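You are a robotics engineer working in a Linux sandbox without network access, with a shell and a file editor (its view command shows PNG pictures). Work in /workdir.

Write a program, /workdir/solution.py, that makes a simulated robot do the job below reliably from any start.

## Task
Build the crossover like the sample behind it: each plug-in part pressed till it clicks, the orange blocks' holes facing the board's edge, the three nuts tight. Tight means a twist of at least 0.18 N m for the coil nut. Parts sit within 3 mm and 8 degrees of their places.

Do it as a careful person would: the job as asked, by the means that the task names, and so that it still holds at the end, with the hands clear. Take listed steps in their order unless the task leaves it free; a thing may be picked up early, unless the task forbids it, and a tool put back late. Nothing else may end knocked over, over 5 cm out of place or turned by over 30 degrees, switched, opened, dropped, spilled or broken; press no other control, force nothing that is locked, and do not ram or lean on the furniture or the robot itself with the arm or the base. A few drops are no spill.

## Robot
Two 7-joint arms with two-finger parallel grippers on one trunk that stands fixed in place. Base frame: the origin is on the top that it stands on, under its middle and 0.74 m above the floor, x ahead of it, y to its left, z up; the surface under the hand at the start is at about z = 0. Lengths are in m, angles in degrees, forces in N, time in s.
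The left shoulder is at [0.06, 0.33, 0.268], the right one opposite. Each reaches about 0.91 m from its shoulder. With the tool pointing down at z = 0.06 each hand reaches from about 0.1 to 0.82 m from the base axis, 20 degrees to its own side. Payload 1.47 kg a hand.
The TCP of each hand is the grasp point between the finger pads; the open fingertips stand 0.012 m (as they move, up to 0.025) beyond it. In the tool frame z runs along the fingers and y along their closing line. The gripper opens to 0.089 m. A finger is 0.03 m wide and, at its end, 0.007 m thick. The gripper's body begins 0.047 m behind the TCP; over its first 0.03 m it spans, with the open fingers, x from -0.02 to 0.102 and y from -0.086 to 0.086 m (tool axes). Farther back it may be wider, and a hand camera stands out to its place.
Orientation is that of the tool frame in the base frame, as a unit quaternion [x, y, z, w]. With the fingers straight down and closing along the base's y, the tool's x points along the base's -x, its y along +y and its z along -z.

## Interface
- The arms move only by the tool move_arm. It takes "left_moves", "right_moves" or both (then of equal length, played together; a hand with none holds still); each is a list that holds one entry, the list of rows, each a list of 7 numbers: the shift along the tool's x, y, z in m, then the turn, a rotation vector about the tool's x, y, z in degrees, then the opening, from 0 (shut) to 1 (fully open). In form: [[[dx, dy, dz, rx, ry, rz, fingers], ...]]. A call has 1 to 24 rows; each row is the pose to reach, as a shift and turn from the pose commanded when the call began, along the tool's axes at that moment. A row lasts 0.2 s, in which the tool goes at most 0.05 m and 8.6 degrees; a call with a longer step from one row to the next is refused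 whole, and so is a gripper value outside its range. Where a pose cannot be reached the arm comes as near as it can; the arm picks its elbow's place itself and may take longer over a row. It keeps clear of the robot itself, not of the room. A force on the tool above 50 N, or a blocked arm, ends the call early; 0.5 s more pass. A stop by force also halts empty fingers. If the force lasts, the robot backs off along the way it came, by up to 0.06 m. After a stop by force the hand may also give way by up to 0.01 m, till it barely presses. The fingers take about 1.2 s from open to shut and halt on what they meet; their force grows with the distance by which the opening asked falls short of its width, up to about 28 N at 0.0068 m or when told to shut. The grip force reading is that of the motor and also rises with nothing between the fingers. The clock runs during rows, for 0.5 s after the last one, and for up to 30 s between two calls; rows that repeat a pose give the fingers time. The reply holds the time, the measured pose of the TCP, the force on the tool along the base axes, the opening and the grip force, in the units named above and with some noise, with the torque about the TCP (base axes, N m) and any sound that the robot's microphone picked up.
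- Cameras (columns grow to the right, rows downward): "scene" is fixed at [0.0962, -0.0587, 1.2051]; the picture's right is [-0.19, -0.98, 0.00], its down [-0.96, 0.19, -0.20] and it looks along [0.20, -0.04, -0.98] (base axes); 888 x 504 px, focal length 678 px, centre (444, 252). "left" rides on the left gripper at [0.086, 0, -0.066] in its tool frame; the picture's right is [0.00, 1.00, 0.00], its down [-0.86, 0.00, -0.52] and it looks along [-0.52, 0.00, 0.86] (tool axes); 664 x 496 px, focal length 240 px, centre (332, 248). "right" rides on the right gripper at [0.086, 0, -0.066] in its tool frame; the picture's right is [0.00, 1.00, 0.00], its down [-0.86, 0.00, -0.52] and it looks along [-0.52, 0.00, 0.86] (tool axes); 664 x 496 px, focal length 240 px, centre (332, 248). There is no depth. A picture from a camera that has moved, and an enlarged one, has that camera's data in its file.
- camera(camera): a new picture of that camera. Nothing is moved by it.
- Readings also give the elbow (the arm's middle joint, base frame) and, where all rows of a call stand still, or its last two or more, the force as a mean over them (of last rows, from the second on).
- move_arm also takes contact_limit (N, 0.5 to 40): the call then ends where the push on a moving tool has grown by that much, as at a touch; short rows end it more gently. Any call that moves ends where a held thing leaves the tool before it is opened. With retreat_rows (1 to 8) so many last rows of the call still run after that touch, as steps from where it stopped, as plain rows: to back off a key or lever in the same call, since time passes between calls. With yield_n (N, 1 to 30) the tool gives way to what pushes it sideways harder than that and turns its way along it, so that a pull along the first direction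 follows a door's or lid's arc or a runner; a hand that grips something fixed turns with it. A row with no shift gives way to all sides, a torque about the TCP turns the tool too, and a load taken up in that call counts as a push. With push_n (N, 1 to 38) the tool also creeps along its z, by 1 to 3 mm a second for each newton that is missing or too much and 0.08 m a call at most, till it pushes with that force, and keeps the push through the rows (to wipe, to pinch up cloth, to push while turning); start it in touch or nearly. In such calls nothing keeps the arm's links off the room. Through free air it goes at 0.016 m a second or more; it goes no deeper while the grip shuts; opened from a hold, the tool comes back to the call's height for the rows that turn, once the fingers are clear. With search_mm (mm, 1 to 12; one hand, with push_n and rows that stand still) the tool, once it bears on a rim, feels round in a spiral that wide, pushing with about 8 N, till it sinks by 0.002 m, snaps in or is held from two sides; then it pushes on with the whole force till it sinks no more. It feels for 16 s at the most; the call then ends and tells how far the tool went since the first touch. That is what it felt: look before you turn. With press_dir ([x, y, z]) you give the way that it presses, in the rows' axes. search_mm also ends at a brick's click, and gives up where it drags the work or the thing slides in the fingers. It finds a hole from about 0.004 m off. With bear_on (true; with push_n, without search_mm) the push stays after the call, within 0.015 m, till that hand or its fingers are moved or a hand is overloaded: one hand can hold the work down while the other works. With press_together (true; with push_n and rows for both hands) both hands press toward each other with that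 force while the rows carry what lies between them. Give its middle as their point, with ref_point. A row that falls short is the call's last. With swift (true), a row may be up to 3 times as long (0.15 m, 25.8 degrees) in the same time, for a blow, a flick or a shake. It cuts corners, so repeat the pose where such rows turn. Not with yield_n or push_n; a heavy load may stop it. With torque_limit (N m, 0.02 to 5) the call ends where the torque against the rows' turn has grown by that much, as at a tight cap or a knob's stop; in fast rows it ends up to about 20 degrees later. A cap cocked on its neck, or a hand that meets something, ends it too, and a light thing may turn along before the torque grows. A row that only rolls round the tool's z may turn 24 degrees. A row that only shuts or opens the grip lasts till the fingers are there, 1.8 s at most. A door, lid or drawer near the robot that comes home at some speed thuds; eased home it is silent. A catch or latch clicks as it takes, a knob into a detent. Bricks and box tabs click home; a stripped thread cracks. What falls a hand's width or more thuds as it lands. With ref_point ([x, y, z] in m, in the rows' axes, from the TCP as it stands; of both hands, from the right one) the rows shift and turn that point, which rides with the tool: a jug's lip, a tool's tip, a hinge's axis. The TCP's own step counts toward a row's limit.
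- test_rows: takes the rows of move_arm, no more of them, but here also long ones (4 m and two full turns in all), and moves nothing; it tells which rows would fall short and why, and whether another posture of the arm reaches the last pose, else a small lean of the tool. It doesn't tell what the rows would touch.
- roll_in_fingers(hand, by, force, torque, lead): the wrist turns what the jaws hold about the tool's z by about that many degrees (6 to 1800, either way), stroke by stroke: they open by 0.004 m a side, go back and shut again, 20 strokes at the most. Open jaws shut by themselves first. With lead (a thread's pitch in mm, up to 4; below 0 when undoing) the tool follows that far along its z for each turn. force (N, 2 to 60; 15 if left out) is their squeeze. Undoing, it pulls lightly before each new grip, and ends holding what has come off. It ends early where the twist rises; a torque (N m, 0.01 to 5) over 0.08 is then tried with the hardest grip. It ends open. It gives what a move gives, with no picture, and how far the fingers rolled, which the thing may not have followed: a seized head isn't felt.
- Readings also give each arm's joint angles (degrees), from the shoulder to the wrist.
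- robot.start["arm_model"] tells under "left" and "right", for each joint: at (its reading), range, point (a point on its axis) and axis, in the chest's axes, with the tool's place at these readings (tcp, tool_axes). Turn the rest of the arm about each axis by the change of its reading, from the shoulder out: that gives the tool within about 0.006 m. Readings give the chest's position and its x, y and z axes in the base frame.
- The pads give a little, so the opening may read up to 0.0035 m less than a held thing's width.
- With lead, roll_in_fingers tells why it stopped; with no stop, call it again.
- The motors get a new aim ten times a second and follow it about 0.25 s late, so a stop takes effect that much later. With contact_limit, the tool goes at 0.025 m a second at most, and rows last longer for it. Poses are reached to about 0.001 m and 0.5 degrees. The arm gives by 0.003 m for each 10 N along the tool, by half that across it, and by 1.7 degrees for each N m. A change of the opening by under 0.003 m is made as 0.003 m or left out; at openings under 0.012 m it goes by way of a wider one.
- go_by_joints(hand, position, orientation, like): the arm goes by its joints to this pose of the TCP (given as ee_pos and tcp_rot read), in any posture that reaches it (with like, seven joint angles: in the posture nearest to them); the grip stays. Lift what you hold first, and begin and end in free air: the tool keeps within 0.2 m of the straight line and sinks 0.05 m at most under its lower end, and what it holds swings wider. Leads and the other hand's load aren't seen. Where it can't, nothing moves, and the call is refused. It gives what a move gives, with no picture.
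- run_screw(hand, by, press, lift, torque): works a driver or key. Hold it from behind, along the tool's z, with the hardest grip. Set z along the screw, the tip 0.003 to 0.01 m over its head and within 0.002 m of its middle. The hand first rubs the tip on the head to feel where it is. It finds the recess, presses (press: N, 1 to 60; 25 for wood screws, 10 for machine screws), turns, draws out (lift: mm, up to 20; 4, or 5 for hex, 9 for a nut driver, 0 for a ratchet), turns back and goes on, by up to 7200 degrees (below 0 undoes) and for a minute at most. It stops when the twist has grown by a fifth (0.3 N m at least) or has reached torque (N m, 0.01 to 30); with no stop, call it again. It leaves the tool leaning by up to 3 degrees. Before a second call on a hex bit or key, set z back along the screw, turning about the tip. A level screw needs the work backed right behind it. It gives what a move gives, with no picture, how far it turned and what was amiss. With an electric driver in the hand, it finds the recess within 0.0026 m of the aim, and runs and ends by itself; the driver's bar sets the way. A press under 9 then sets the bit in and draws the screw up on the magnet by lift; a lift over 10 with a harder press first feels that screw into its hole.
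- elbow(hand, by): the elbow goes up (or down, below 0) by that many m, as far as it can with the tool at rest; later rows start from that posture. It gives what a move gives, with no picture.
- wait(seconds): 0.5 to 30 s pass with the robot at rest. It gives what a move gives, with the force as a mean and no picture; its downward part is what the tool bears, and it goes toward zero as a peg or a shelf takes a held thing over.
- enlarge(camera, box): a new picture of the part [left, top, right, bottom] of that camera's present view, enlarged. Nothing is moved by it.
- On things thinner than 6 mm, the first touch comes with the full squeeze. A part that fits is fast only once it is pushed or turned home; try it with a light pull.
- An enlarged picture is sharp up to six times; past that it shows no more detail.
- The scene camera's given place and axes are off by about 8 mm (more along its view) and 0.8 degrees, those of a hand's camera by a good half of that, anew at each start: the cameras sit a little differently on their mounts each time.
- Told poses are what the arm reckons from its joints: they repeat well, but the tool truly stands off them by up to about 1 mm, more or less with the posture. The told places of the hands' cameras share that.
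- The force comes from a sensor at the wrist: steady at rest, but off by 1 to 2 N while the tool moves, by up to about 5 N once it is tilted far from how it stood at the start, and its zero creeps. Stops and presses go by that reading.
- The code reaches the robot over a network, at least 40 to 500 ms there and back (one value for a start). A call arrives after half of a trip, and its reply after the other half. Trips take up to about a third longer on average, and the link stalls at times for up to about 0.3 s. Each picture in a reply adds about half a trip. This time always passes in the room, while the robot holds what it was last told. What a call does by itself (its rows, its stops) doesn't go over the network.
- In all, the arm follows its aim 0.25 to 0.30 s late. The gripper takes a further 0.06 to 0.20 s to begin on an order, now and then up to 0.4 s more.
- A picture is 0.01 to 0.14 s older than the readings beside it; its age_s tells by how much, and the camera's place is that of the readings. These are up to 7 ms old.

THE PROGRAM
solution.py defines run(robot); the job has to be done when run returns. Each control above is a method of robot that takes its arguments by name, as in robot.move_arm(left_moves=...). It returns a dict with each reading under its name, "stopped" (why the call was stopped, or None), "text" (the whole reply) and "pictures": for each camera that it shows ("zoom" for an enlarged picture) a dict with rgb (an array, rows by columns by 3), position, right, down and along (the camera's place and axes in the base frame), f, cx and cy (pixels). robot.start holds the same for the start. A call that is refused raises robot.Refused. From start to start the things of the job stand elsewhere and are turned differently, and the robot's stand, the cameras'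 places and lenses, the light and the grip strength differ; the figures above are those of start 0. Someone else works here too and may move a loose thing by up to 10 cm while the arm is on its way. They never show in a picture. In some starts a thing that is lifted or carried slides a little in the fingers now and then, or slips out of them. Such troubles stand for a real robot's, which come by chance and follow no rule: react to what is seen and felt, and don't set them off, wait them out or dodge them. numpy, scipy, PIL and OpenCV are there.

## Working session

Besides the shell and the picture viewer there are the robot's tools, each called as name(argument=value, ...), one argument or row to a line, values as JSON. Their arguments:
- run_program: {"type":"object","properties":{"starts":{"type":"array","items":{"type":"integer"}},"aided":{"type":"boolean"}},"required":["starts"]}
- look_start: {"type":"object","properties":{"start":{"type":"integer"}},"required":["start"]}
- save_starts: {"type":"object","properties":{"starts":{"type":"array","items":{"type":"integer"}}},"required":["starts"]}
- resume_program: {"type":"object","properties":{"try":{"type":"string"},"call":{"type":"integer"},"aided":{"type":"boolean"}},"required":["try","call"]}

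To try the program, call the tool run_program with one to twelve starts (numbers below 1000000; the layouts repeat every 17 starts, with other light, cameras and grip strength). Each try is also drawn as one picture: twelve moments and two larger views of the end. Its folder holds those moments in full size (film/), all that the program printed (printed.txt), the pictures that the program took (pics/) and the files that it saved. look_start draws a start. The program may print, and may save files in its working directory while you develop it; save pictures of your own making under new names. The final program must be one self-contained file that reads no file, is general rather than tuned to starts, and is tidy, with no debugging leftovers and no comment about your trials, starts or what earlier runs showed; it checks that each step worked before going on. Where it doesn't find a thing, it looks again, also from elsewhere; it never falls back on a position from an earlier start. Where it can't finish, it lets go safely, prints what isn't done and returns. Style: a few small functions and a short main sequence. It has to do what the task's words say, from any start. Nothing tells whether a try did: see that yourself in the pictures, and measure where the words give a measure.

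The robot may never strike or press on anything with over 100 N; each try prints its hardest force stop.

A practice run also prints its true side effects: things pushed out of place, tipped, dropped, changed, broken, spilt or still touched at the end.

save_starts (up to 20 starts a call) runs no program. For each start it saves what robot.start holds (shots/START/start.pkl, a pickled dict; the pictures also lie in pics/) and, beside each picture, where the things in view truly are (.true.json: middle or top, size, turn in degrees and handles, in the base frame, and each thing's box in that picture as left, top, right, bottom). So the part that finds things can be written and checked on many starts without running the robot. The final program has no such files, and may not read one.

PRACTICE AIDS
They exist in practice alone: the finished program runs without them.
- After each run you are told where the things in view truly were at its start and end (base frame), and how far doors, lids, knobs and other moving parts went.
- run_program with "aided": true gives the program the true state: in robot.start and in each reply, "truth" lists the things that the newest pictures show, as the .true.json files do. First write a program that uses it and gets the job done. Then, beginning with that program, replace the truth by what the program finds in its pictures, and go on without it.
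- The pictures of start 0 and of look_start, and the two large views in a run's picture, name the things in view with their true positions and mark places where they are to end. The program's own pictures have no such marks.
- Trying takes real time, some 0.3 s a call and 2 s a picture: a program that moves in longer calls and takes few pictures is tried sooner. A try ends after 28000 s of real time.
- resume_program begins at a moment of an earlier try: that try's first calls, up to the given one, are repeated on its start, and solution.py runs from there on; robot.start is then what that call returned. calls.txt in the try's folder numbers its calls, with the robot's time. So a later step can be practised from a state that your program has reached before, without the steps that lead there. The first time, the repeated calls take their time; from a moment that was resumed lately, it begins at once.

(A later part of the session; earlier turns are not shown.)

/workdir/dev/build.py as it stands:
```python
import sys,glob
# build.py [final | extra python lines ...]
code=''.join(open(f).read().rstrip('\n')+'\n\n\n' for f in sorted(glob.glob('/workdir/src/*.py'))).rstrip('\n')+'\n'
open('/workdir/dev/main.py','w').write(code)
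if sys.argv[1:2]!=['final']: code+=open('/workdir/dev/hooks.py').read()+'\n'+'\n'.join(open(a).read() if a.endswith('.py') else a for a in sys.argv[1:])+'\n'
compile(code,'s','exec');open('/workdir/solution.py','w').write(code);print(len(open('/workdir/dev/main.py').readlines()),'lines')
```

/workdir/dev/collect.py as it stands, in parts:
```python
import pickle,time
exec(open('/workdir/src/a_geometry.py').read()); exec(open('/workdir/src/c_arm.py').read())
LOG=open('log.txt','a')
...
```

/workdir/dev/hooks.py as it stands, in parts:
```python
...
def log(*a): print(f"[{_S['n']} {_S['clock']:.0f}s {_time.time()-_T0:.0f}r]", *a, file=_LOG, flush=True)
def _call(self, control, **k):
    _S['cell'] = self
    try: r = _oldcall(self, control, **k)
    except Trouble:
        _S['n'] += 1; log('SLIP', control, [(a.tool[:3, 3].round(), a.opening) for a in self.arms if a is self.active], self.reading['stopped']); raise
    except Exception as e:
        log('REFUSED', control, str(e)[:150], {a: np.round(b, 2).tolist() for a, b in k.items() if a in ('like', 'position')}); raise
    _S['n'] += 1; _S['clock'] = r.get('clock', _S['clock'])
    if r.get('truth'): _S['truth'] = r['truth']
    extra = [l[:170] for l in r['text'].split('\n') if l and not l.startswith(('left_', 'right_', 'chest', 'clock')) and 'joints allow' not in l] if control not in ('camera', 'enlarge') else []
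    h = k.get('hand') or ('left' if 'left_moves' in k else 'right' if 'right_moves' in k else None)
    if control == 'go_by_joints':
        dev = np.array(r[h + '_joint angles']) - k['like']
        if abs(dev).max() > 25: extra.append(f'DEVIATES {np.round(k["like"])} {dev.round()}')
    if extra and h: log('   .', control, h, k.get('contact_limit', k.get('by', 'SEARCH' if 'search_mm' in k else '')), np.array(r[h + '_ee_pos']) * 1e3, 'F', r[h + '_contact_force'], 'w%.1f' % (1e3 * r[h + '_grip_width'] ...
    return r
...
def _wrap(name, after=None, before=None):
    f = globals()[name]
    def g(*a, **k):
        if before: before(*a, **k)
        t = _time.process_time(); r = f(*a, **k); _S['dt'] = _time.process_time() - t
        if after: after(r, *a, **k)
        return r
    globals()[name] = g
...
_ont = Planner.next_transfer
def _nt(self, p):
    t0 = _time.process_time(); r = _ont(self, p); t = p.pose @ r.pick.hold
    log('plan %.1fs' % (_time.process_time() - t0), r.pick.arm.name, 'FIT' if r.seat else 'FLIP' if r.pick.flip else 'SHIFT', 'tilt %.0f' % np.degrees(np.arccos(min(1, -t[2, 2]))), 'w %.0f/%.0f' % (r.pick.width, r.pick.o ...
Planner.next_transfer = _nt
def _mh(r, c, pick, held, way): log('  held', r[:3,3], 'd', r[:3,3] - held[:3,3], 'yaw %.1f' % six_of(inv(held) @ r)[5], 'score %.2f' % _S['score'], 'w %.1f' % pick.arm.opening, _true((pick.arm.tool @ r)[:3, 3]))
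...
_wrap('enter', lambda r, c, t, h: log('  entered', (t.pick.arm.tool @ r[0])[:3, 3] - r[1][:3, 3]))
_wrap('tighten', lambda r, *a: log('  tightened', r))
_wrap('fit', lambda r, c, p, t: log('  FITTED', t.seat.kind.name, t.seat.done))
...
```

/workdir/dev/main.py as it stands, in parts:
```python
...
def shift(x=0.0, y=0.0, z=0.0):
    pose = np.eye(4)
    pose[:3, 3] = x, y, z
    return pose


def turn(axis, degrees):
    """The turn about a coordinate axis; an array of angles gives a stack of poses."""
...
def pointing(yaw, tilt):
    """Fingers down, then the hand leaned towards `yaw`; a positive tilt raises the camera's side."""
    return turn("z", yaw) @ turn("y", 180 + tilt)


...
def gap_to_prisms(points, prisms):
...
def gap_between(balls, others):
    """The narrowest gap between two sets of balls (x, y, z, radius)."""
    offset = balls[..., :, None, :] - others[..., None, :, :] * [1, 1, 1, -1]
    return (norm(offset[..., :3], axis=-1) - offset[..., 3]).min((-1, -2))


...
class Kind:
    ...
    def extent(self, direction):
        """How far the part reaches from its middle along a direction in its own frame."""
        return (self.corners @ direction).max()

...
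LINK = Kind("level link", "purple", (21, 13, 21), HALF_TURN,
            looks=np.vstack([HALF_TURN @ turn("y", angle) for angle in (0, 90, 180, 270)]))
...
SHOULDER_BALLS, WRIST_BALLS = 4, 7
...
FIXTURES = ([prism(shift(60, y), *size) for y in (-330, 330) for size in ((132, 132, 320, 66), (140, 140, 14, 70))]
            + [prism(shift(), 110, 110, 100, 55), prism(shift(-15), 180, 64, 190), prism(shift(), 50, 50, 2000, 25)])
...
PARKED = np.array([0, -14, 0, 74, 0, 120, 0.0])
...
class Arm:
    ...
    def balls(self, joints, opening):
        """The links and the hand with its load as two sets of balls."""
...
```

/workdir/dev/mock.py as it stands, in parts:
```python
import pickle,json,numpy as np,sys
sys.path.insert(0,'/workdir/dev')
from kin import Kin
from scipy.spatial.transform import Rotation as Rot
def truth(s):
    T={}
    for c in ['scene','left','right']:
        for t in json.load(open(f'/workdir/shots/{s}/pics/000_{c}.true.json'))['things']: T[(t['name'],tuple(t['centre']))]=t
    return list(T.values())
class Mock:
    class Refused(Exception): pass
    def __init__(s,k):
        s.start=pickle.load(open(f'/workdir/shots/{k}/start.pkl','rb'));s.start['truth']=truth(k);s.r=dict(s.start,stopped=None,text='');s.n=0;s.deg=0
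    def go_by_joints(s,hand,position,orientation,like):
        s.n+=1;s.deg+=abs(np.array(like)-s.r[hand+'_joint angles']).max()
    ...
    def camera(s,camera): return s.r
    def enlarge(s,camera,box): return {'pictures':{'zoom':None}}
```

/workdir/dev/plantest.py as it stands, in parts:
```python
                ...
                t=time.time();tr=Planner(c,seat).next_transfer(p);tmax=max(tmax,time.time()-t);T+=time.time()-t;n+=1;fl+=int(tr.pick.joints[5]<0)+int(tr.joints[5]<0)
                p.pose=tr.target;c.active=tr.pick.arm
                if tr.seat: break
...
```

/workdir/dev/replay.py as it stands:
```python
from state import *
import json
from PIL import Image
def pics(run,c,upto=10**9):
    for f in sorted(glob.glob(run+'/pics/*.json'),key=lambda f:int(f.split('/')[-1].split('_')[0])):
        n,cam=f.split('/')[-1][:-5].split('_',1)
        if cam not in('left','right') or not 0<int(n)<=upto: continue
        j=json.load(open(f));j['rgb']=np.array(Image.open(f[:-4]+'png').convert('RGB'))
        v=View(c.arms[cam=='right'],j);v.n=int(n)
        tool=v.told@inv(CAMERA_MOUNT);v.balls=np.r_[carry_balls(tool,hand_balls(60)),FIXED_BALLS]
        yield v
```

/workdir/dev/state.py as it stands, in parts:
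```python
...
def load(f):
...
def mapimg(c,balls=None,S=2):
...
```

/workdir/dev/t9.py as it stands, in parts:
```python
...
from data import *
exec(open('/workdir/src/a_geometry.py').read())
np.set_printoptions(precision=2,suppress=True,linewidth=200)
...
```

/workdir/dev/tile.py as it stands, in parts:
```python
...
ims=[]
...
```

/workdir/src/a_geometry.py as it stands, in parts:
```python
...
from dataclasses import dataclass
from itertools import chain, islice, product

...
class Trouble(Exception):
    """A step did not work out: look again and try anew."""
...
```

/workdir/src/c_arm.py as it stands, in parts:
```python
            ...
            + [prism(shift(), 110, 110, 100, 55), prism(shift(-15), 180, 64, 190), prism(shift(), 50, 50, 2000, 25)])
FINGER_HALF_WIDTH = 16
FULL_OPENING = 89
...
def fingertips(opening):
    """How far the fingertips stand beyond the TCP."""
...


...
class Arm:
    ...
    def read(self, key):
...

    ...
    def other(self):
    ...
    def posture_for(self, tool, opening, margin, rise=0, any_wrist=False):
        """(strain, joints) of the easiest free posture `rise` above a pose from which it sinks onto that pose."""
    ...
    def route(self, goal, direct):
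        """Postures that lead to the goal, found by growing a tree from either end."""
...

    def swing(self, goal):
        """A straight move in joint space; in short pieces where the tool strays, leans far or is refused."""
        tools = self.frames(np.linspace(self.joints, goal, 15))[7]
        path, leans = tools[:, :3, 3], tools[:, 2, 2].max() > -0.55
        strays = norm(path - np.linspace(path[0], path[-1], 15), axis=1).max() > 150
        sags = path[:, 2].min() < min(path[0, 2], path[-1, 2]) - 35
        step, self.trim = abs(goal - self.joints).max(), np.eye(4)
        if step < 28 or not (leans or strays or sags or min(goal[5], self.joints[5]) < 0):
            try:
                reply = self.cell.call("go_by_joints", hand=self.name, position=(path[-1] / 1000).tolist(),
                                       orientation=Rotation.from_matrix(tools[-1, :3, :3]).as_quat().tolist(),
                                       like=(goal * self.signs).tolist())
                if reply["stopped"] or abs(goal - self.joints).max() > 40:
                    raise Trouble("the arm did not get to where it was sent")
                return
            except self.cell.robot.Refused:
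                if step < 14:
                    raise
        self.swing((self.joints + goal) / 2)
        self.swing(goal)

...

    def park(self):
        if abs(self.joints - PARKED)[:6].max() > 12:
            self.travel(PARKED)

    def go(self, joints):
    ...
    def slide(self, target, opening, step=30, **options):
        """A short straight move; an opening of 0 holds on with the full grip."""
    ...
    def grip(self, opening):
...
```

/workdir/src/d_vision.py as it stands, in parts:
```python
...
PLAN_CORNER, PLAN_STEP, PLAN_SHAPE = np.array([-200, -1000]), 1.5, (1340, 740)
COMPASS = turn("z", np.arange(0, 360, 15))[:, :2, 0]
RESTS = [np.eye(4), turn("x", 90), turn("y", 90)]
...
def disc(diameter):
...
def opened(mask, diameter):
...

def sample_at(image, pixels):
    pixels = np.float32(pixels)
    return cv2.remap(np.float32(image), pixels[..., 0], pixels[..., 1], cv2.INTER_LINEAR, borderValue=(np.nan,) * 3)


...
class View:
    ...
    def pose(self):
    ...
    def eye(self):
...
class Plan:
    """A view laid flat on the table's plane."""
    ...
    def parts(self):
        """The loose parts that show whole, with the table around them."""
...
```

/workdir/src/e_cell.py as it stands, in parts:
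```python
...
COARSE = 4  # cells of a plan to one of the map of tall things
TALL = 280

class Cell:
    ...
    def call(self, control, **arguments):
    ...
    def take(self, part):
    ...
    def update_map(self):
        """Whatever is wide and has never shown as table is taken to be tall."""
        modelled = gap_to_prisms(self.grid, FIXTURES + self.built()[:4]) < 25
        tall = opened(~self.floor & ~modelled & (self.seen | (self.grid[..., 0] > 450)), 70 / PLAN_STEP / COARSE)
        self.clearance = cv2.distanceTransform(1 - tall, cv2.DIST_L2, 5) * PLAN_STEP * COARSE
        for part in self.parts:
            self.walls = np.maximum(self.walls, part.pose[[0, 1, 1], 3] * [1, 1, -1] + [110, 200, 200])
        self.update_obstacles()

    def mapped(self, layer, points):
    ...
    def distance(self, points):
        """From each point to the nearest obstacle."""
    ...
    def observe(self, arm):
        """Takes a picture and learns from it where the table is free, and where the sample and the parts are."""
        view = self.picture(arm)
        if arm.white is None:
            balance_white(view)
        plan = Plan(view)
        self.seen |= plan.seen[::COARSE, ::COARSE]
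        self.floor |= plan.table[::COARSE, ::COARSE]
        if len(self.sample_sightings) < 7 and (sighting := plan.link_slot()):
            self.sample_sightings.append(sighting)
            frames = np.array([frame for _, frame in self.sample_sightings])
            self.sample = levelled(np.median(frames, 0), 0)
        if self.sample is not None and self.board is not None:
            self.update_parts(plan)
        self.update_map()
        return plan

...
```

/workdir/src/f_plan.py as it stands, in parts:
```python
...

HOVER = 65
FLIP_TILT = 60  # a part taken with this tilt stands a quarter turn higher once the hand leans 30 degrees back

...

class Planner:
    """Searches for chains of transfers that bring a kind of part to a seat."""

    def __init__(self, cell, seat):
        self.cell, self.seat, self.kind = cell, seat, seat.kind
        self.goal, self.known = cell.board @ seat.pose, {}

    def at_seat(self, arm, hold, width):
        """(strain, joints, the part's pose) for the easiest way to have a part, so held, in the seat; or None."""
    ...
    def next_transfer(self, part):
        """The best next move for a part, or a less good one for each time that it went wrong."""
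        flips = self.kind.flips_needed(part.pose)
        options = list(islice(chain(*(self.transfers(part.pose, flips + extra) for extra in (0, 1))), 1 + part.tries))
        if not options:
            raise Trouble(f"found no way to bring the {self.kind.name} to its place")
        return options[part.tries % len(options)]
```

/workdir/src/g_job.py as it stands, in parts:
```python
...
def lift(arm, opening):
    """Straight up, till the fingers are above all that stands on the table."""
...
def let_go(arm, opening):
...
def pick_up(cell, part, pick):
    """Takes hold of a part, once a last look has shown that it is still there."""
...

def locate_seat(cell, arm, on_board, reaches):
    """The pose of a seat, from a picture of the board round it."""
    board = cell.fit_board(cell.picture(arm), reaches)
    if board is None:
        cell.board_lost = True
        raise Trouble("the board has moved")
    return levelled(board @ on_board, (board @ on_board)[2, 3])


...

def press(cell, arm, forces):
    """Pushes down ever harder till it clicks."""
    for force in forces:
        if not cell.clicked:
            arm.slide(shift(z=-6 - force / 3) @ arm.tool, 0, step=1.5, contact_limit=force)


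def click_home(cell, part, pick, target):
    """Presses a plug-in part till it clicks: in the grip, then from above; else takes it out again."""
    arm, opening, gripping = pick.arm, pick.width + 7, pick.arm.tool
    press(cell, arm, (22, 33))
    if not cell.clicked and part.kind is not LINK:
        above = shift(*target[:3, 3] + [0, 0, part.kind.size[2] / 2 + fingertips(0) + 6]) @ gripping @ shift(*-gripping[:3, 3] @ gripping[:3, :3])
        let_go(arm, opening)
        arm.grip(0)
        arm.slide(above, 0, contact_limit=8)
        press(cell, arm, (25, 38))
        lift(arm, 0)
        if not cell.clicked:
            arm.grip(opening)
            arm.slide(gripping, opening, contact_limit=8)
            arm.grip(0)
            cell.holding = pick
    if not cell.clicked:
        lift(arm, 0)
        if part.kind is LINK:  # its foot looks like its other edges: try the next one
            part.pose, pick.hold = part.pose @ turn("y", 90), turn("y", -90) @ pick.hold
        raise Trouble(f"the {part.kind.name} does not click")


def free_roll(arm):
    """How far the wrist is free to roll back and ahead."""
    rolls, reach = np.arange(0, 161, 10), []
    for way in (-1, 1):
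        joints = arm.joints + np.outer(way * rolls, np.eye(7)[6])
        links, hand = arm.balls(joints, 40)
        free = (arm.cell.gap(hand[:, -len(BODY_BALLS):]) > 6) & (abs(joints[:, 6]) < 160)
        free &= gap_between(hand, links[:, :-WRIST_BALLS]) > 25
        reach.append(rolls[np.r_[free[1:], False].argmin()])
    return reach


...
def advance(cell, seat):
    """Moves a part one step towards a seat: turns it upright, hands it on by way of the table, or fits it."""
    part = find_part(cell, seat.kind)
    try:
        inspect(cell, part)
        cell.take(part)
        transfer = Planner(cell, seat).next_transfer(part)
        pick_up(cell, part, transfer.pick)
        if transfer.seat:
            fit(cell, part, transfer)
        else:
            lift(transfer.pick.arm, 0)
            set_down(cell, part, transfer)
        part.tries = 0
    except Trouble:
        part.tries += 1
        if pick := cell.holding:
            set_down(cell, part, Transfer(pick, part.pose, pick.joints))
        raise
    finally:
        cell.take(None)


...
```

View /workdir/view/a.png

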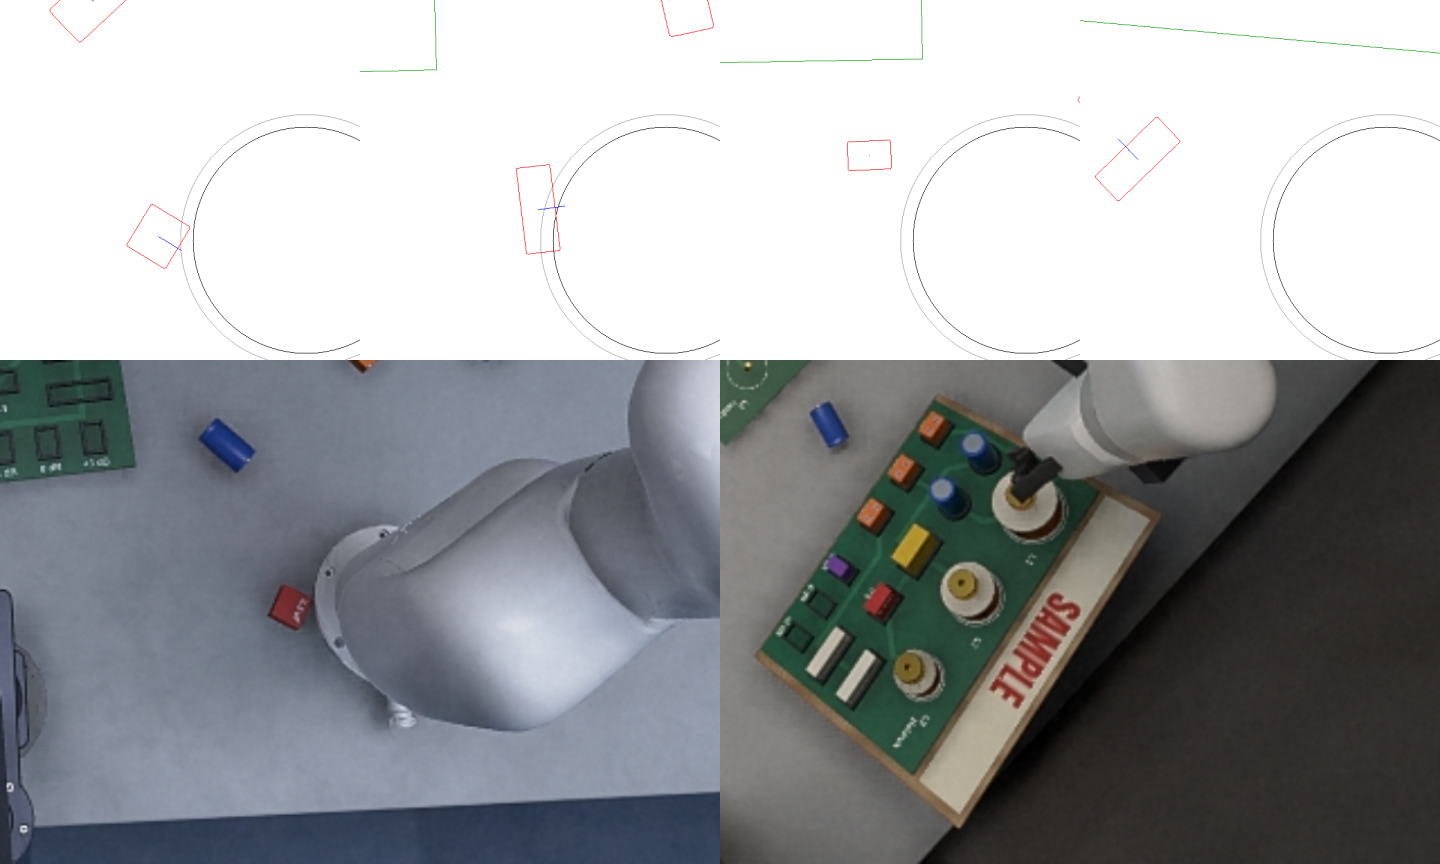

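```bash
cd /workdir; python - <<'EOF'
import re
def sub(f,a,b):
    s=open(f).read(); assert s.count(a)==1,(f,a,s.count(a)); open(f,'w').write(s.replace(a,b))
s=open('src/c_arm.py').read()
i=s.index('    def swing(self, goal):');j=s.index('    def park(self):')
s=s[:i]+'''    def swing(self, start, goal):
        """A straight move in joint space; in short pieces where the tool strays, leans far or is refused."""
        frames = self.frames(np.linspace(start, goal, 15))
        path, leans = frames[7][:, :3, 3], frames[7][:, 2, 2].max() > -0.55
        strays = norm(path - np.linspace(path[0], path[-1], 15), axis=1).max() > 150
        sags = path[:, 2].min() < min(path[0, 2], path[-1, 2]) - 35
        step, self.trim = abs(goal - start).max(), np.eye(4)
        if step < 28 or not (leans or strays or sags or min(goal[5], start[5]) < 0):
            try:
                reply = self.cell.call("go_by_joints", hand=self.name, position=(path[-1] / 1000).tolist(),
                                       orientation=Rotation.from_matrix(frames[7][-1, :3, :3]).as_quat().tolist(),
                                       like=(goal * self.signs).tolist())
            except self.cell.robot.Refused:
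                if step < 14:
                    raise
            else:
                if reply["stopped"] or norm((self.frames(self.joints)[3] - frames[3][-1])[:3, 3]) > 120:
                    raise Trouble("the arm did not get to where it was sent")
                return
        self.swing(start, (start + goal) / 2)
        self.swing((start + goal) / 2, goal)

    def travel(self, goal):
        for attempt in range(4):
            try:
                for start, end in pairwise([self.joints, *self.route(goal, direct=not attempt)]):
                    self.swing(start, end)
                return
            except self.cell.robot.Refused:
                continue
        raise Trouble("the arm refused every way")

'''+s[j:]
open('src/c_arm.py','w').write(s)
sub('src/a_geometry.py','chain, islice, product','chain, islice, pairwise, product')
sub('src/e_cell.py','''        tall = opened(~self.floor & ~modelled & (self.seen | (self.grid[..., 0] > 450)), 70 / PLAN_STEP / COARSE)
        self.clearance = cv2.distanceTransform(1 - tall, cv2.DIST_L2, 5) * PLAN_STEP * COARSE
''','''        covered, step = ~self.floor & ~modelled & (self.seen | (self.grid[..., 0] > 450)), PLAN_STEP * COARSE
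        tall = cv2.dilate(opened(covered, 70 / step), disc(54 / step)) & covered
        self.clearance = np.maximum(cv2.distanceTransform(1 - tall, cv2.DIST_L2, 5) * step - 10, 0)
''')
sub('src/e_cell.py','self.floor |= plan.table[::COARSE, ::COARSE]','self.floor |= large_patches(opened(plan.table, 5), 80 / PLAN_STEP)[::COARSE, ::COARSE]')
sub('src/d_vision.py','''def sample_at(''','''def large_patches(mask, side):
    _, labels, stats, _ = cv2.connectedComponentsWithStats(mask)
    return (stats[:, cv2.CC_STAT_AREA] > side ** 2)[labels] & (labels > 0)


def sample_at(''')
sub('src/e_cell.py','TALL = 280','TALL = 290')
EOF
python dev/build.py; python --version
cat > dev/t32.py <<'EOF'
from replay import *
ims=[]
for run in sys.argv[1:]:
    f=sorted(glob.glob(run+'/s0*.pkl'))[0];m,c=load(f);c.floor=c.floor&False;c.seen=c.seen&False
    for v in pics(run,c,int(f[-8:-4])):
        p=Plan(v);c.seen|=p.seen[::4,::4];c.floor|=large_patches(opened(p.table,5),80/1.5)[::4,::4]
    c.update_map();c.prisms=c.prisms[c.prisms[:,4]<900];ims.append(mapimg(c))
cv2.imwrite('view/a.png',np.vstack(ims))
EOF
python dev/t32.py runs/024_start35 runs/024_start19 runs/024_start23
```

```text
1414 lines
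Python 3.13.15
```

View /workdir/view/a.png

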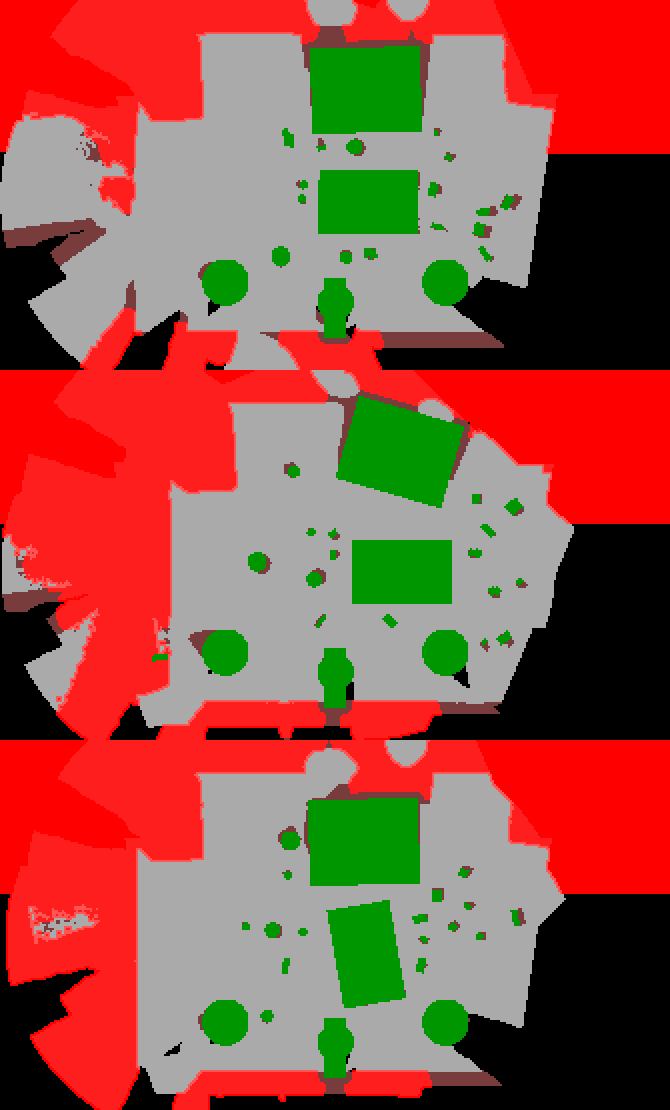

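```bash
cd /workdir; python - <<'EOF'
def sub(f,a,b):
    s=open(f).read(); assert s.count(a)==1,(f,a,s.count(a)); open(f,'w').write(s.replace(a,b))
sub('src/e_cell.py','''        for part in self.parts:
            self.walls = np.maximum(self.walls, part.pose[[0, 1, 1], 3] * [1, 1, -1] + [110, 200, 200])
''','''        for x, y, _ in (part.pose[:3, 3] for part in self.parts):
            if self.mapped(self.clearance, np.array([x, y])) > 20:
                self.walls = np.maximum(self.walls, [x + 110, y + 200, 200 - y])
''')
sub('src/f_plan.py','''        if not options:
            raise Trouble(f"found no way to bring the {self.kind.name} to its place")
        return options[part.tries % len(options)]''','''        return options[part.tries % len(options)] if options else None''')
sub('src/f_plan.py','''class Planner:''','''def drags(cell, part):
    """(arm, joints above, tool, direction) for the ways to set the shut fingers' edge on a part and draw it clear."""
    top = part.pose[:3, 3] + [0, 0, part.kind.extent(part.pose[2, :3])]
    room = cell.distance(top * [1, 1, 0] + COMPASS_TURNS[:, None, :3, 0] * [[25], [50], [DRAG]]).sum(1)
    for outward, way in product((0, 3, 6, 9), COMPASS_TURNS[np.argsort(-room)[:7]]):
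        for lean, side, arm in product((35, 50), (90, -90), cell.arms):
            tool = (shift(*top) @ way @ shift(x=outward) @ turn("y", lean) @ shift(x=-FINGER_THICKNESS)
                    @ pointing(side, 0) @ shift(z=-fingertips(0)))
            free = arm.posture_for(tool, 0, 1.5, HOVER)
            if free and arm.posture_for(shift(*DRAG * way[:3, 0]) @ tool, 0, 1.5):
                yield arm, free[1], tool, way[:3, 0]


class Planner:''')
sub('src/f_plan.py','HOVER = 65\n','HOVER, DRAG = 65, 75\n')
sub('src/d_vision.py','COMPASS = turn("z", np.arange(0, 360, 15))[:, :2, 0]','COMPASS_TURNS = turn("z", np.arange(0, 360, 15))\nCOMPASS = COMPASS_TURNS[:, :2, 0]')
sub('src/c_arm.py','FINGER_HALF_WIDTH = 16','FINGER_HALF_WIDTH, FINGER_THICKNESS = 16, 7')
sub('src/g_job.py','''def locate_seat(''','''def drag_clear(cell, part):
    """Draws a part that cannot be gripped where it lies into the open."""
    for arm, joints, tool, direction in islice(drags(cell, part), 1):
        arm.other.park()
        arm.grip(0)
        arm.go(joints)
        arm.slide(shift(z=6) @ tool, 0, contact_limit=4)
        arm.slide(shift(z=-3) @ tool, 0, step=2, contact_limit=4)
        arm.slide(shift(*DRAG * direction - [0, 0, 1.5]) @ arm.tool, 0, step=4)
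        lift(arm, 0)
        cell.doubts.append(part.pose[:2, 3] + DRAG / 2 * direction[:2])
        return cell.parts.remove(part)


def locate_seat(''')
sub('src/g_job.py','''        pick_up(cell, part, transfer.pick)
''','''        if transfer is None:
            if part.tries:
                drag_clear(cell, part)
            raise Trouble(f"found no way to bring the {seat.kind.name} to its place")
        pick_up(cell, part, transfer.pick)
''')
s=open('src/g_job.py').read()
i=s.index('def press(');j=s.index('def free_roll')
s=s[:i]+'''def press(cell, arm, forces):
    """Pushes down ever harder till it clicks."""
    for force in forces:
        if not cell.clicked:
            arm.slide(shift(z=-6 - force / 3) @ arm.tool, 0, step=1.2, contact_limit=force)


def press_from_above(cell, pick, target):
    """Lets go of a part in its socket and presses on its top; takes hold of it again if that brings no click."""
    arm, opening, gripping = pick.arm, pick.width + 7, pick.arm.tool
    let_go(arm, opening)
    if not cell.clicked:
        tips = target[:3, 3] + [0, 0, pick.kind.size[2] / 2 + FINGER_HALF_WIDTH]
        arm.grip(0)
        arm.slide(shift(*tips - gripping[:3, 3]) @ gripping @ shift(z=-fingertips(0)), 0, contact_limit=8)
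        arm.slide(shift(z=-FINGER_HALF_WIDTH) @ arm.tool, 0, step=2, contact_limit=8)
        press(cell, arm, (25, 35))
        lift(arm, 0)
    if not cell.clicked:
        arm.grip(opening)
        arm.slide(gripping, opening, contact_limit=8)
        arm.grip(0)
        cell.holding = pick


def click_home(cell, part, pick, target):
    """Presses a plug-in part till it clicks, or else takes it out again."""
    press(cell, pick.arm, (22, 25 if part.kind is LINK else 31))
    if not cell.clicked and part.kind is not LINK:
        press_from_above(cell, pick, target)
    if not cell.clicked:
        lift(pick.arm, 0)
        if part.kind is LINK:  # its foot looks like its other edges: try the next one
            part.pose, pick.hold = part.pose @ turn("y", 90), turn("y", -90) @ pick.hold
        raise Trouble(f"the {part.kind.name} does not click")


'''+s[j:]
open('src/g_job.py','w').write(s)
sub('dev/hooks.py',"r = _ont(self, p); t = p.pose","r = _ont(self, p)\n    if r is None: log('plan none %.1fs' % (_time.process_time() - t0)); return r\n    t = p.pose")
sub('dev/hooks.py',"('left_', 'right_', 'chest', 'clock')","('left_', 'right_', 'chest', 'clock', 'stops so far')")
sub('dev/hooks.py',"_wrap('tighten'","_wrap('drag_clear', lambda r, c, p: log('  DRAGGED', p.pose[:3, 3], c.doubts))\n_wrap('tighten'")
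sub('dev/plantest.py',"                p.pose=tr.target","""                if tr is None:
                    t=time.time();d=next(drags(c,p),None);out.append(('DRAG',seat.kind.name[:9],p.pose[:2,3].copy(),'%.1fs'%(time.time()-t),d and (d[0].name,d[1],d[2][:3,3],100*d[3])))
                    if d is None: raise Trouble()
                    p.pose=shift(*DRAG*d[3])@p.pose;continue
                p.pose=tr.target""")
EOF
python dev/build.py; python dev/plantest.py 12 14; cat dev/nonuts.py
```

```text
1452 lines
_ms=make_seats
def make_seats(s): return [x for x in _ms(s) if x.kind is not NUT]Traceback (most recent call last):
  File "/workdir/dev/plantest.py", line 30, in <module>
    t=time.time();tr=Planner(c,seat).next_transfer(p);tmax=max(tmax,time.time()-t);T+=time.time()-t;n+=1;fl+=int(tr.pick.joints[5]<0)+int(tr.joints[5]<0)
                                                                                                                 ^^^^^^^
AttributeError: 'NoneType' object has no attribute 'pick'
```

```bash
cd /workdir; sed -i 's/fl+=int(tr.pick.joints\[5\]<0)+int(tr.joints\[5\]<0)/fl+=tr is not None and int(tr.pick.joints[5]<0)+int(tr.joints[5]<0)/' dev/plantest.py; python dev/plantest.py 12 14
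```

```text
12 n 31 flipped 0 t 21 max 1.8 ('DRAG', 'red film ', array([  62., -248.]), '0.4s', ('left', array([ -49.,   23.,  -38.,  125., -103.,   16.,   48.]), array([  69., -236.,   35.]), array([50., 87.,  0.])))
14 n 27 flipped 0 t 13 max 1.3 ('DRAG', 'power res', array([  77., -259.]), '0.0s', ('left', array([  -6.,   73.,  -76.,  126.,  126.,   28., -144.]), array([  81., -242.,   33.]), array([26., 97.,  0.])))
```

```bash
cd /workdir; cat > dev/exp_drag.py <<'EOF'
_as=assemble
def assemble(cell):
    near=min(cell.parts,key=lambda p:norm(p.pose[:2,3]-[60,-330]));log('NEAR',near.kind.name,near.pose[:2,3])
    cell.seats=[s for s in cell.seats if s.kind is near.kind][:1]
    cell.parts=[p for p in cell.parts if p.kind is not near.kind or p is near]
    _as(cell)
EOF
python dev/build.py dev/exp_drag.py
```

```text
1452 lines
```

run_program(
  starts=[12,14],
  aided=true,
)

```text
start 12: the program ran to its end; ended at 374 s after 214 calls; force stops 0; side effects: none; picture: runs/025_start12/film.png
truly, at the start (base frame, m): crossover board middle [0.264, 0.021, 0.026], turned -86.0 degrees; large coil middle [0.188, 0.406, 0.016], turned -76.0 degrees; medium coil middle [0.615, 0.226, 0.014], turned -176.0 degrees; small coil middle [0.369, 0.271, 0.011], turned 74.0 degrees; coil nut middle [0.306, 0.298, 0.009], turned -125.0 degrees; coil nut middle [0.465, 0.226, 0.009], turned -75.0 degrees; coil nut middle [0.426, 0.39, 0.009], turned -34.0 degrees; round capacitor middle [0.193, -0.211, 0.013], turned 44.0 degrees; round capacitor middle [0.279, -0.449, 0.013], turned -53.0 degrees; film capacitor middle [0.416, -0.174, 0.009], turned -159.0 degrees; film capacitor middle [0.062, -0.248, 0.007], turned -31.0 degrees; power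 resistor middle [0.377, -0.339, 0.006], turned -139.0 degrees; power resistor middle [0.22, 0.221, 0.006], turned 149.0 degrees; terminal block middle [0.342, -0.169, 0.008], turned 119.0 degrees; terminal block middle [0.32, -0.223, 0.011], turned -120.0 degrees; terminal block middle [0.269, -0.337, 0.008], turned -50.0 degrees
truly, at the end (base frame, m): crossover board middle [0.264, 0.021, 0.026], turned -86.0 degrees; large coil middle [0.188, 0.406, 0.016], turned -76.0 degrees; medium coil middle [0.615, 0.226, 0.014], turned -176.0 degrees; small coil middle [0.369, 0.271, 0.011], turned 74.0 degrees; coil nut middle [0.306, 0.298, 0.009], turned -125.0 degrees; coil nut middle [0.465, 0.226, 0.009], turned -75.0 degrees; coil nut middle [0.426, 0.39, 0.009], turned -34.0 degrees; round capacitor middle [0.193, -0.211, 0.013], turned 44.0 degrees; round capacitor middle [0.279, -0.449, 0.013], turned -53.0 degrees; film capacitor middle [0.416, -0.174, 0.009], turned -159.0 degrees; film capacitor middle [0.256, -0.025, 0.022], turned -86.0 degrees; power resistor middle [0.377, -0.339, 0.006], turned -139.0 degrees; power resistor middle [0.22, 0.221, 0.006], turned 149.0 degrees; terminal block middle [0.342, -0.169, 0.008], turned 119.0 degrees; terminal block middle [0.32, -0.223, 0.011], turned -120.0 degrees; terminal block middle [0.269, -0.337, 0.008], turned -50.0 degrees

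start 14: the program ran to its end; ended at 246 s after 148 calls; force stops 0; side effects: none; picture: runs/025_start14/film.png
truly, at the start (base frame, m): crossover board middle [0.247, -0.051, 0.026], turned -89.0 degrees; large coil middle [0.395, 0.363, 0.016], turned -160.0 degrees; medium coil middle [0.157, 0.161, 0.014], turned 45.0 degrees; small coil middle [0.411, 0.053, 0.011], turned 54.0 degrees; coil nut middle [0.378, 0.134, 0.009], turned -158.0 degrees; coil nut middle [0.36, 0.215, 0.009], turned -70.0 degrees; coil nut middle [0.444, 0.167, 0.009], turned -83.0 degrees; round capacitor middle [0.403, -0.109, 0.013], turned -16.0 degrees; round capacitor middle [0.196, -0.34, 0.013], turned 102.0 degrees; film capacitor middle [0.302, -0.519, 0.009], turned -30.0 degrees; film capacitor middle [0.324, -0.434, 0.007], turned 32.0 degrees; power resistor middle [0.077, -0.259, 0.006], turned 7.0 degrees; power resistor middle [0.068, -0.08, 0.006], turned -140.0 degrees; terminal block middle [0.107, -0.143, 0.008], turned 148.0 degrees; terminal block middle [0.242, -0.343, 0.011], turned -94.0 degrees; terminal block middle [0.322, -0.297, 0.011], turned -33.0 degrees
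truly, at the end (base frame, m): crossover board middle [0.247, -0.051, 0.026], turned -89.0 degrees; large coil middle [0.395, 0.363, 0.016], turned -160.0 degrees; medium coil middle [0.157, 0.161, 0.014], turned 45.0 degrees; small coil middle [0.411, 0.053, 0.011], turned 54.0 degrees; coil nut middle [0.378, 0.134, 0.009], turned -158.0 degrees; coil nut middle [0.36, 0.215, 0.009], turned -70.0 degrees; coil nut middle [0.444, 0.167, 0.009], turned -83.0 degrees; round capacitor middle [0.403, -0.109, 0.013], turned -16.0 degrees; round capacitor middle [0.196, -0.34, 0.013], turned 102.0 degrees; film capacitor middle [0.302, -0.519, 0.009], turned -30.0 degrees; film capacitor middle [0.324, -0.434, 0.007], turned 32.0 degrees; power resistor middle [0.077, -0.259, 0.006], turned 7.0 degrees; power resistor middle [0.259, -0.162, 0.019], turned -89.0 degrees; terminal block middle [0.107, -0.143, 0.008], turned 148.0 degrees; terminal block middle [0.242, -0.343, 0.011], turned -94.0 degrees; terminal block middle [0.322, -0.297, 0.011], turned -33.0 degrees
```

```bash
cd /workdir; for s in 12 14; do grep -v 'likely\|  held\|  seat' runs/025_start$s/log.txt | sed -n '3,$p' | cut -c1-230; done
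```

```text
[77 136s 100r] survey 18 coi(307,292) coi(429,392) coi(461,223) coi(802,-479) lar(188,406) lev(359,-216) med(615,229) pow(189,389) pow(219,216) pow(376,-342) red(62,-249) rou(196,-207) rou(279,-450) sma(367,273) ter(269,-338) ter(
[77 136s 100r] NEAR red film capacitor [  61.9 -248.7]
[77 136s 100r] == fill red film capacitor [ 45. -12.] try 0
[82 145s 107r] inspected [  61.7 -248.1    7. ] x-30.7 top[-0.5 -0.9 -0. ] flips 1 [('film capa', array([ 0.3,  0.1, -0. ]), -31.0, 90)]
[82 145s 107r] plan none 0.1s
[82 145s 107r] TROUBLE found no way to bring the red film capacitor to its place
[82 145s 107r] == fill red film capacitor [ 45. -12.] try 1
[88 155s 115r] inspected [  61.8 -248.7    7. ] x-30.7 top[-0.5 -0.9 -0. ] flips 1 [('film capa', array([ 0.2,  0.7, -0. ]), -31.0, 90)]
[88 155s 115r] plan none 0.1s
[98 177s 128r] REFUSED go_by_joints it found no way there; nothing moved {'position': [0.07, -0.24, 0.1], 'like': [49.09, 23.01, 38.63, 124.54, 103.39, 15.79, -48.0]}
[99 178s 129r] REFUSED go_by_joints it found no way there; nothing moved {'position': [0.07, -0.24, 0.1], 'like': [49.09, 23.01, 38.63, 124.54, 103.39, 15.79, -48.0]}
[100 179s 129r] REFUSED go_by_joints it found no way there; nothing moved {'position': [0.07, -0.24, 0.1], 'like': [49.09, 23.01, 38.63, 124.54, 103.39, 15.79, -48.0]}
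[101 180s 130r] REFUSED go_by_joints it found no way there; nothing moved {'position': [0.07, -0.24, 0.1], 'like': [49.09, 23.01, 38.63, 124.54, 103.39, 15.79, -48.0]}
[102 181s 131r] REFUSED go_by_joints it found no way there; nothing moved {'position': [0.07, -0.24, 0.1], 'like': [49.09, 23.01, 38.63, 124.54, 103.39, 15.79, -48.0]}
[102 181s 131r] TROUBLE the arm refused every way
[102 181s 131r] == fill red film capacitor [ 45. -12.] try 2
[110 194s 141r] inspected [  61.6 -248.5    7. ] x-30.8 top[-0.5 -0.9 -0. ] flips 1 [('film capa', array([ 0.4,  0.5, -0. ]), -31.0, 90)]
[110 194s 141r] plan none 0.1s
[116 209s 152r] REFUSED go_by_joints it found no way there; nothing moved {'position': [0.07, -0.24, 0.1], 'like': [49.28, 22.93, 38.43, 124.58, 103.47, 15.87, -48.0]}
[119 216s 155r]    . move_arm left 4 [  67.7 -236.9   60.4] F [0.1, -0.4, -0.6] w0.0 j7 -61 ["left hand out of reach, approached as far as the arm can: row 2 (row 2: the arm would meet the robot's body; short by 0.02 m and 0.0 deg
[122 225s 161r]   DRAGGED [  61.6 -248.5    7. ] [array([  80.4, -216.1])]
[122 225s 161r] TROUBLE found no way to bring the red film capacitor to its place
[125 230s 165r] == fill red film capacitor [ 45. -12.] try 3
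[132 243s 174r] inspected [  82.2 -213.2    7. ] x-30.4 top[-0.5 -0.9 -0. ] flips 1 [('film capa', array([-0.2,  1.2, -0. ]), -30.0, 90)]
[132 243s 175r] plan 0.8s right SHIFT tilt 30 w 27/43 to [440. -80.] q [-51.  65. 113. 166. -37.  89.  51.] [ 56.  19. -12. 116. -25.  63. -45.]
[156 288s 204r] == fill red film capacitor [ 45. -12.] try 3
[161 293s 210r] inspected [440.6 -80.6   7. ] x14.4 top[ 0.2 -1.   0. ] flips 1 [('film capa', array([ 0.4,  0.6, -0. ]), 14.0, 90)]
[161 293s 210r] plan 0.4s right FLIP tilt 60 w 27/35 to [440. -80.] q [   9.   20.   -3.  129.   68.   69. -147.] [ 49.  21.  -3. 114. -27.  65. -42.]
[178 322s 229r] == fill red film capacitor [ 45. -12.] try 3
[183 327s 234r] inspected [440.7 -80.1  12.5] x14.7 top[0. 0. 1.] flips 0 [('film capa', array([0.3, 0.1, 0.5]), 14.0, 0)]
[183 327s 234r] plan 0.2s right FIT tilt 0 w 27/43 to [255.3 -25.4] q [ 37.   8.  -4. 130.   1.  42. -72.] [ 61.  -9.  -4. 149.  -1.  40.  54.]
[202 355s 255r]    . move_arm right 8 [254.2 -24.3  48.6] F [-0.7, -0.1, 0.4] w26.7 j7 53 ['stopped in row 5 (right hand): touch']
[203 364s 265r]    . move_arm right SEARCH [255.3 -25.   44.7] F [-0.8, 0.6, 1.3] w26.7 j7 52 ['the right tool went since the first touch: [0.0008, -0.0008, -0.0039]', 'stopped in row 3 (right hand): it sank and bears again, or is
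[204 366s 266r]    . move_arm right 8 [255.3 -24.9  44.7] F [-1.0, -0.4, 1.9] w26.7 j7 53 ['stopped in row 3 (right hand): touch']
[204 366s 266r]   entered [0.1 0.  1.6]
[205 368s 269r]    . move_arm right 22 [254.9 -24.9  43.6] F [-1.3, -0.5, -0.5] w26.7 j7 53 ['heard: snap', 'stopped in row 9 (right hand): touch']
[207 371s 271r]   FITTED red film capacitor True
[208 374s 272r] END []
[64 105s 81r] survey 17 coi(360,210) coi(386,136) coi(441,164) lar(394,362) lev(78,-421) med(158,168) pow(71,-81) pow(79,-263) pow(94,-257) red(324,-435) rou(196,-340) rou(403,-111) sma(412,49) ter(108,-140) ter(242,-344) ter(321,
[64 105s 81r] NEAR power resistor [  79.1 -263.3]
[64 105s 81r] == fill power resistor [112.  10.] try 0
[69 114s 88r] inspected [  77.5 -260.5    6. ] x6.9 top[ 0.1 -1.   0. ] flips 1 [('power res', array([-0.5,  1.5, -0. ]), 7.0, 90)]
[69 114s 88r] plan none 0.1s
[69 114s 88r] TROUBLE found no way to bring the power resistor to its place
[69 114s 88r] == fill power resistor [112.  10.] try 1
[76 125s 97r] inspected [ 67.8 -80.6   6. ] x-140.3 top[-0.6  0.8 -0. ] flips 1 [('power res', array([ 0.2,  0.6, -0. ]), -140.0, 90)]
[76 125s 97r] plan 0.5s left SHIFT tilt 20 w 48/64 to [ 400. -260.] q [-75.  13.  -8. 123. -10.  61. -27.] [ -55.   38.   -3.   90.  -17.   37. -129.]
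[91 152s 114r] == fill power resistor [112.  10.] try 1
[96 156s 118r] inspected [ 399.9 -260.9    6. ] x-5.2 top[-0.1 -1.  -0. ] flips 1 [('power res', array([ 0.1,  0.9, -0. ]), -5.0, 90)]
[96 156s 119r] plan 0.4s right FLIP tilt 60 w 48/64 to [ 400. -260.] q [ -40.    9.   17.  146.   59.   69. -153.] [ -8.  -8.   2. 153.  45.  46.  54.]
[115 192s 141r] == fill power resistor [112.  10.] try 1
[120 197s 147r] inspected [ 400.4 -261.2    9.5] x174.5 top[0. 0. 1.] flips 0 [('power res', array([-0.4,  1.2,  0.5]), 175.0, 0)]
[120 197s 147r] plan 0.4s left FIT tilt 0 w 48/64 to [ 259.6 -163.6] q [-61.  51.   1.  62.  -1.  66.  36.] [-67.  20.  -1. 112.   0.  48. -69.]
[141 226s 169r]    . move_arm left 8 [ 259.2 -162.7   47.3] F [0.0, 0.2, 0.2] w48.0 j7 69 ['stopped in row 5 (left hand): touch']
[142 235s 178r]    . move_arm left SEARCH [ 258.9 -161.2   43.7] F [0.1, 0.2, 2.3] w48.0 j7 69 ['the left tool went since the first touch: [-0.0004, 0.0014, -0.0035]', 'stopped in row 3 (left hand): it sank and bears again, or is 
[143 236s 179r]   entered [ 0.1 -0.7  0.8]
[144 239s 182r]    . move_arm left 22 [ 259.1 -162.3   41.2] F [-0.1, -0.4, 1.0] w48.0 j7 69 ['heard: snap', 'stopped in row 12 (left hand): touch']
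[146 242s 183r]   FITTED power resistor True
[148 246s 185r] END []
```

```bash
cd /workdir; grep '^\[1\(19\|20\|21\|22\) ' runs/025_start12/log.txt | cut -c1-420; python dev/tile.py view/a.png 3 0.5 runs/025_start12/film/*0[5-9]*.png 2>&1 | tail -1; ls runs/025_start12/film; sed -n 112,123p runs/025_start12/calls.txt
```

```text
[119 216s 155r]    . move_arm left 4 [  67.7 -236.9   60.4] F [0.1, -0.4, -0.6] w0.0 j7 -61 ["left hand out of reach, approached as far as the arm can: row 2 (row 2: the arm would meet the robot's body; short by 0.02 m and 0.0 degrees)"]
[122 225s 161r]   DRAGGED [  61.6 -248.5    7. ] [array([  80.4, -216.1])]
[122 225s 161r] TROUBLE found no way to bring the red film capacitor to its place
00_0s.png
01_19s.png
02_46s.png
03_64s.png
04_89s.png
05_112s.png
06_152s.png
07_181s.png
08_229s.png
09_270s.png
10_337s.png
11_374s.png
112 200.3 s move_arm
113 204.4 s go_by_joints
114 205.5 s go_by_joints
115 206.5 s go_by_joints
116 208.7 s go_by_joints
117 211.1 s go_by_joints
118 212.5 s go_by_joints
119 215.6 s move_arm
120 219.3 s move_arm
121 223.8 s move_arm
122 225.2 s move_arm
123 229.3 s go_by_joints
```

```bash
cd /workdir; cat > dev/t34.py <<'EOF'
from state import *
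m,c=load('runs/025_start12/s0102.pkl');a=c.arms[0];q=np.array([49.28, 22.93, 38.43, 124.58, 103.47, 15.87, -48.0])*a.signs
links,hand=a.balls(q,0);print('self',gap_between(hand,links[:-WRIST_BALLS]))
for name,B in (('hand',hand),('links',links[4:])):
    g=gap_to_prisms(B[:,:3],FIXTURES[:4])-B[:,3];i=np.argsort(g)[:4];print(name,'base',B[i],g[i])
    g=gap_to_prisms(B[:,:3],FIXTURES[4:])-B[:,3];i=np.argsort(g)[:2];print(name,'mast',B[i],g[i])
    print(name,'other',gap_between(B,a.other.balls(PARKED,60)[0]))
print(a.frames(q)[7])
p=min(c.parts,key=lambda p:norm(p.pose[:2,3]-[60,-330]));c.take(p)
for d in islice(drags(c,p),14): print(d[0].name,d[1].round(),d[2][:3,3],d[2][:3,2].round(2)*100,d[3].round(2)*100,d[0].room(d[1][None],0,PARKED))
EOF
python dev/t34.py
```

```text
self 187.73411459384607
hand base [[  70.7 -258.9   89.     3.5]
 [  65.1 -255.6   89.     3.5]
 [  72.9 -255.    83.6    3.5]
 [  73.  -254.9   92.8    3.5]] [2.4 5.1 6.6 6.7]
hand mast [[ 120.5 -146.6  186.9   44. ]
 [  80.2 -132.5  160.6   18. ]] [79.3 82.6]
hand other 33.46681761155651
links base [[ 132.8 -125.3  207.5   46. ]
 [ 121.9  258.3  491.9   54. ]
 [ 150.   -95.5  236.4   48. ]
 [ 101.2  -78.3  302.2   46. ]] [105.2 120.3 137.2 143.1]
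links mast [[ 80.4  -7.5 301.4  40. ]
 [ 81.9 -44.8 279.1  48. ]] [15.8 20.4]
links other 64.62756969491409
[[   0.9   -0.3   -0.4   68.8]
 [  -0.5   -0.6   -0.7 -236.1]
 [  -0.     0.8   -0.6  100.1]
 [   0.     0.     0.     1. ]]
left [ -49.   23.  -39.  125. -103.   16.   48.] [  69.  -236.3   35.1] [-38. -66. -64.] [50. 87.  0.] [2.3]
right [ 61. -14.   8. 162.   8.  82.  93.] [  69.  -236.3   35.1] [-38. -66. -64.] [50. 87.  0.] [2.3]
left [ -49.   23.  -39.  125. -103.   16. -132.] [  69.  -236.3   35.1] [-38. -66. -64.] [50. 87.  0.] [2.3]
right [ 61. -14.   8. 162.   8.  82. -87.] [  69.  -236.3   35.1] [-38. -66. -64.] [50. 87.  0.] [2.3]
left [ -39.   27.  -50.  124. -103.   11.   51.] [  70.5 -233.7   35.1] [-38. -66. -64.] [50. 87.  0.] [5.1]
right [ 61. -14.   8. 161.   8.  82.  93.] [  70.5 -233.7   35.1] [-38. -66. -64.] [50. 87.  0.] [5.1]
left [ -39.   27.  -50.  124. -103.   11. -129.] [  70.5 -233.7   35.1] [-38. -66. -64.] [50. 87.  0.] [5.1]
right [ 61. -14.   8. 161.   8.  82. -87.] [  70.5 -233.7   35.1] [-38. -66. -64.] [50. 87.  0.] [5.1]
left [-45.  25. -37. 123. -75.  27.  36.] [  74.1 -236.4   35.1] [-54. -54. -64.] [71. 71.  0.] [2.3]
right [ -6. -35.  68. 161.  29.  92.  72.] [  74.1 -236.4   35.1] [-54. -54. -64.] [71. 71.  0.] [2.3]
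left [ -45.   25.  -37.  123.  -75.   27. -144.] [  74.1 -236.4   35.1] [-54. -54. -64.] [71. 71.  0.] [2.3]
right [  -9.  -39.   71.  161.   31.   94. -111.] [  74.1 -236.4   35.1] [-54. -54. -64.] [71. 71.  0.] [2.3]
left [ -38.   26.  -50.  125. -103.   11.   51.] [  72.  -231.1   35.1] [-38. -66. -64.] [50. 87.  0.] [7.8]
right [ 61. -13.   8. 161.   7.  82.  93.] [  72.  -231.1   35.1] [-38. -66. -64.] [50. 87.  0.] [7.9]
```

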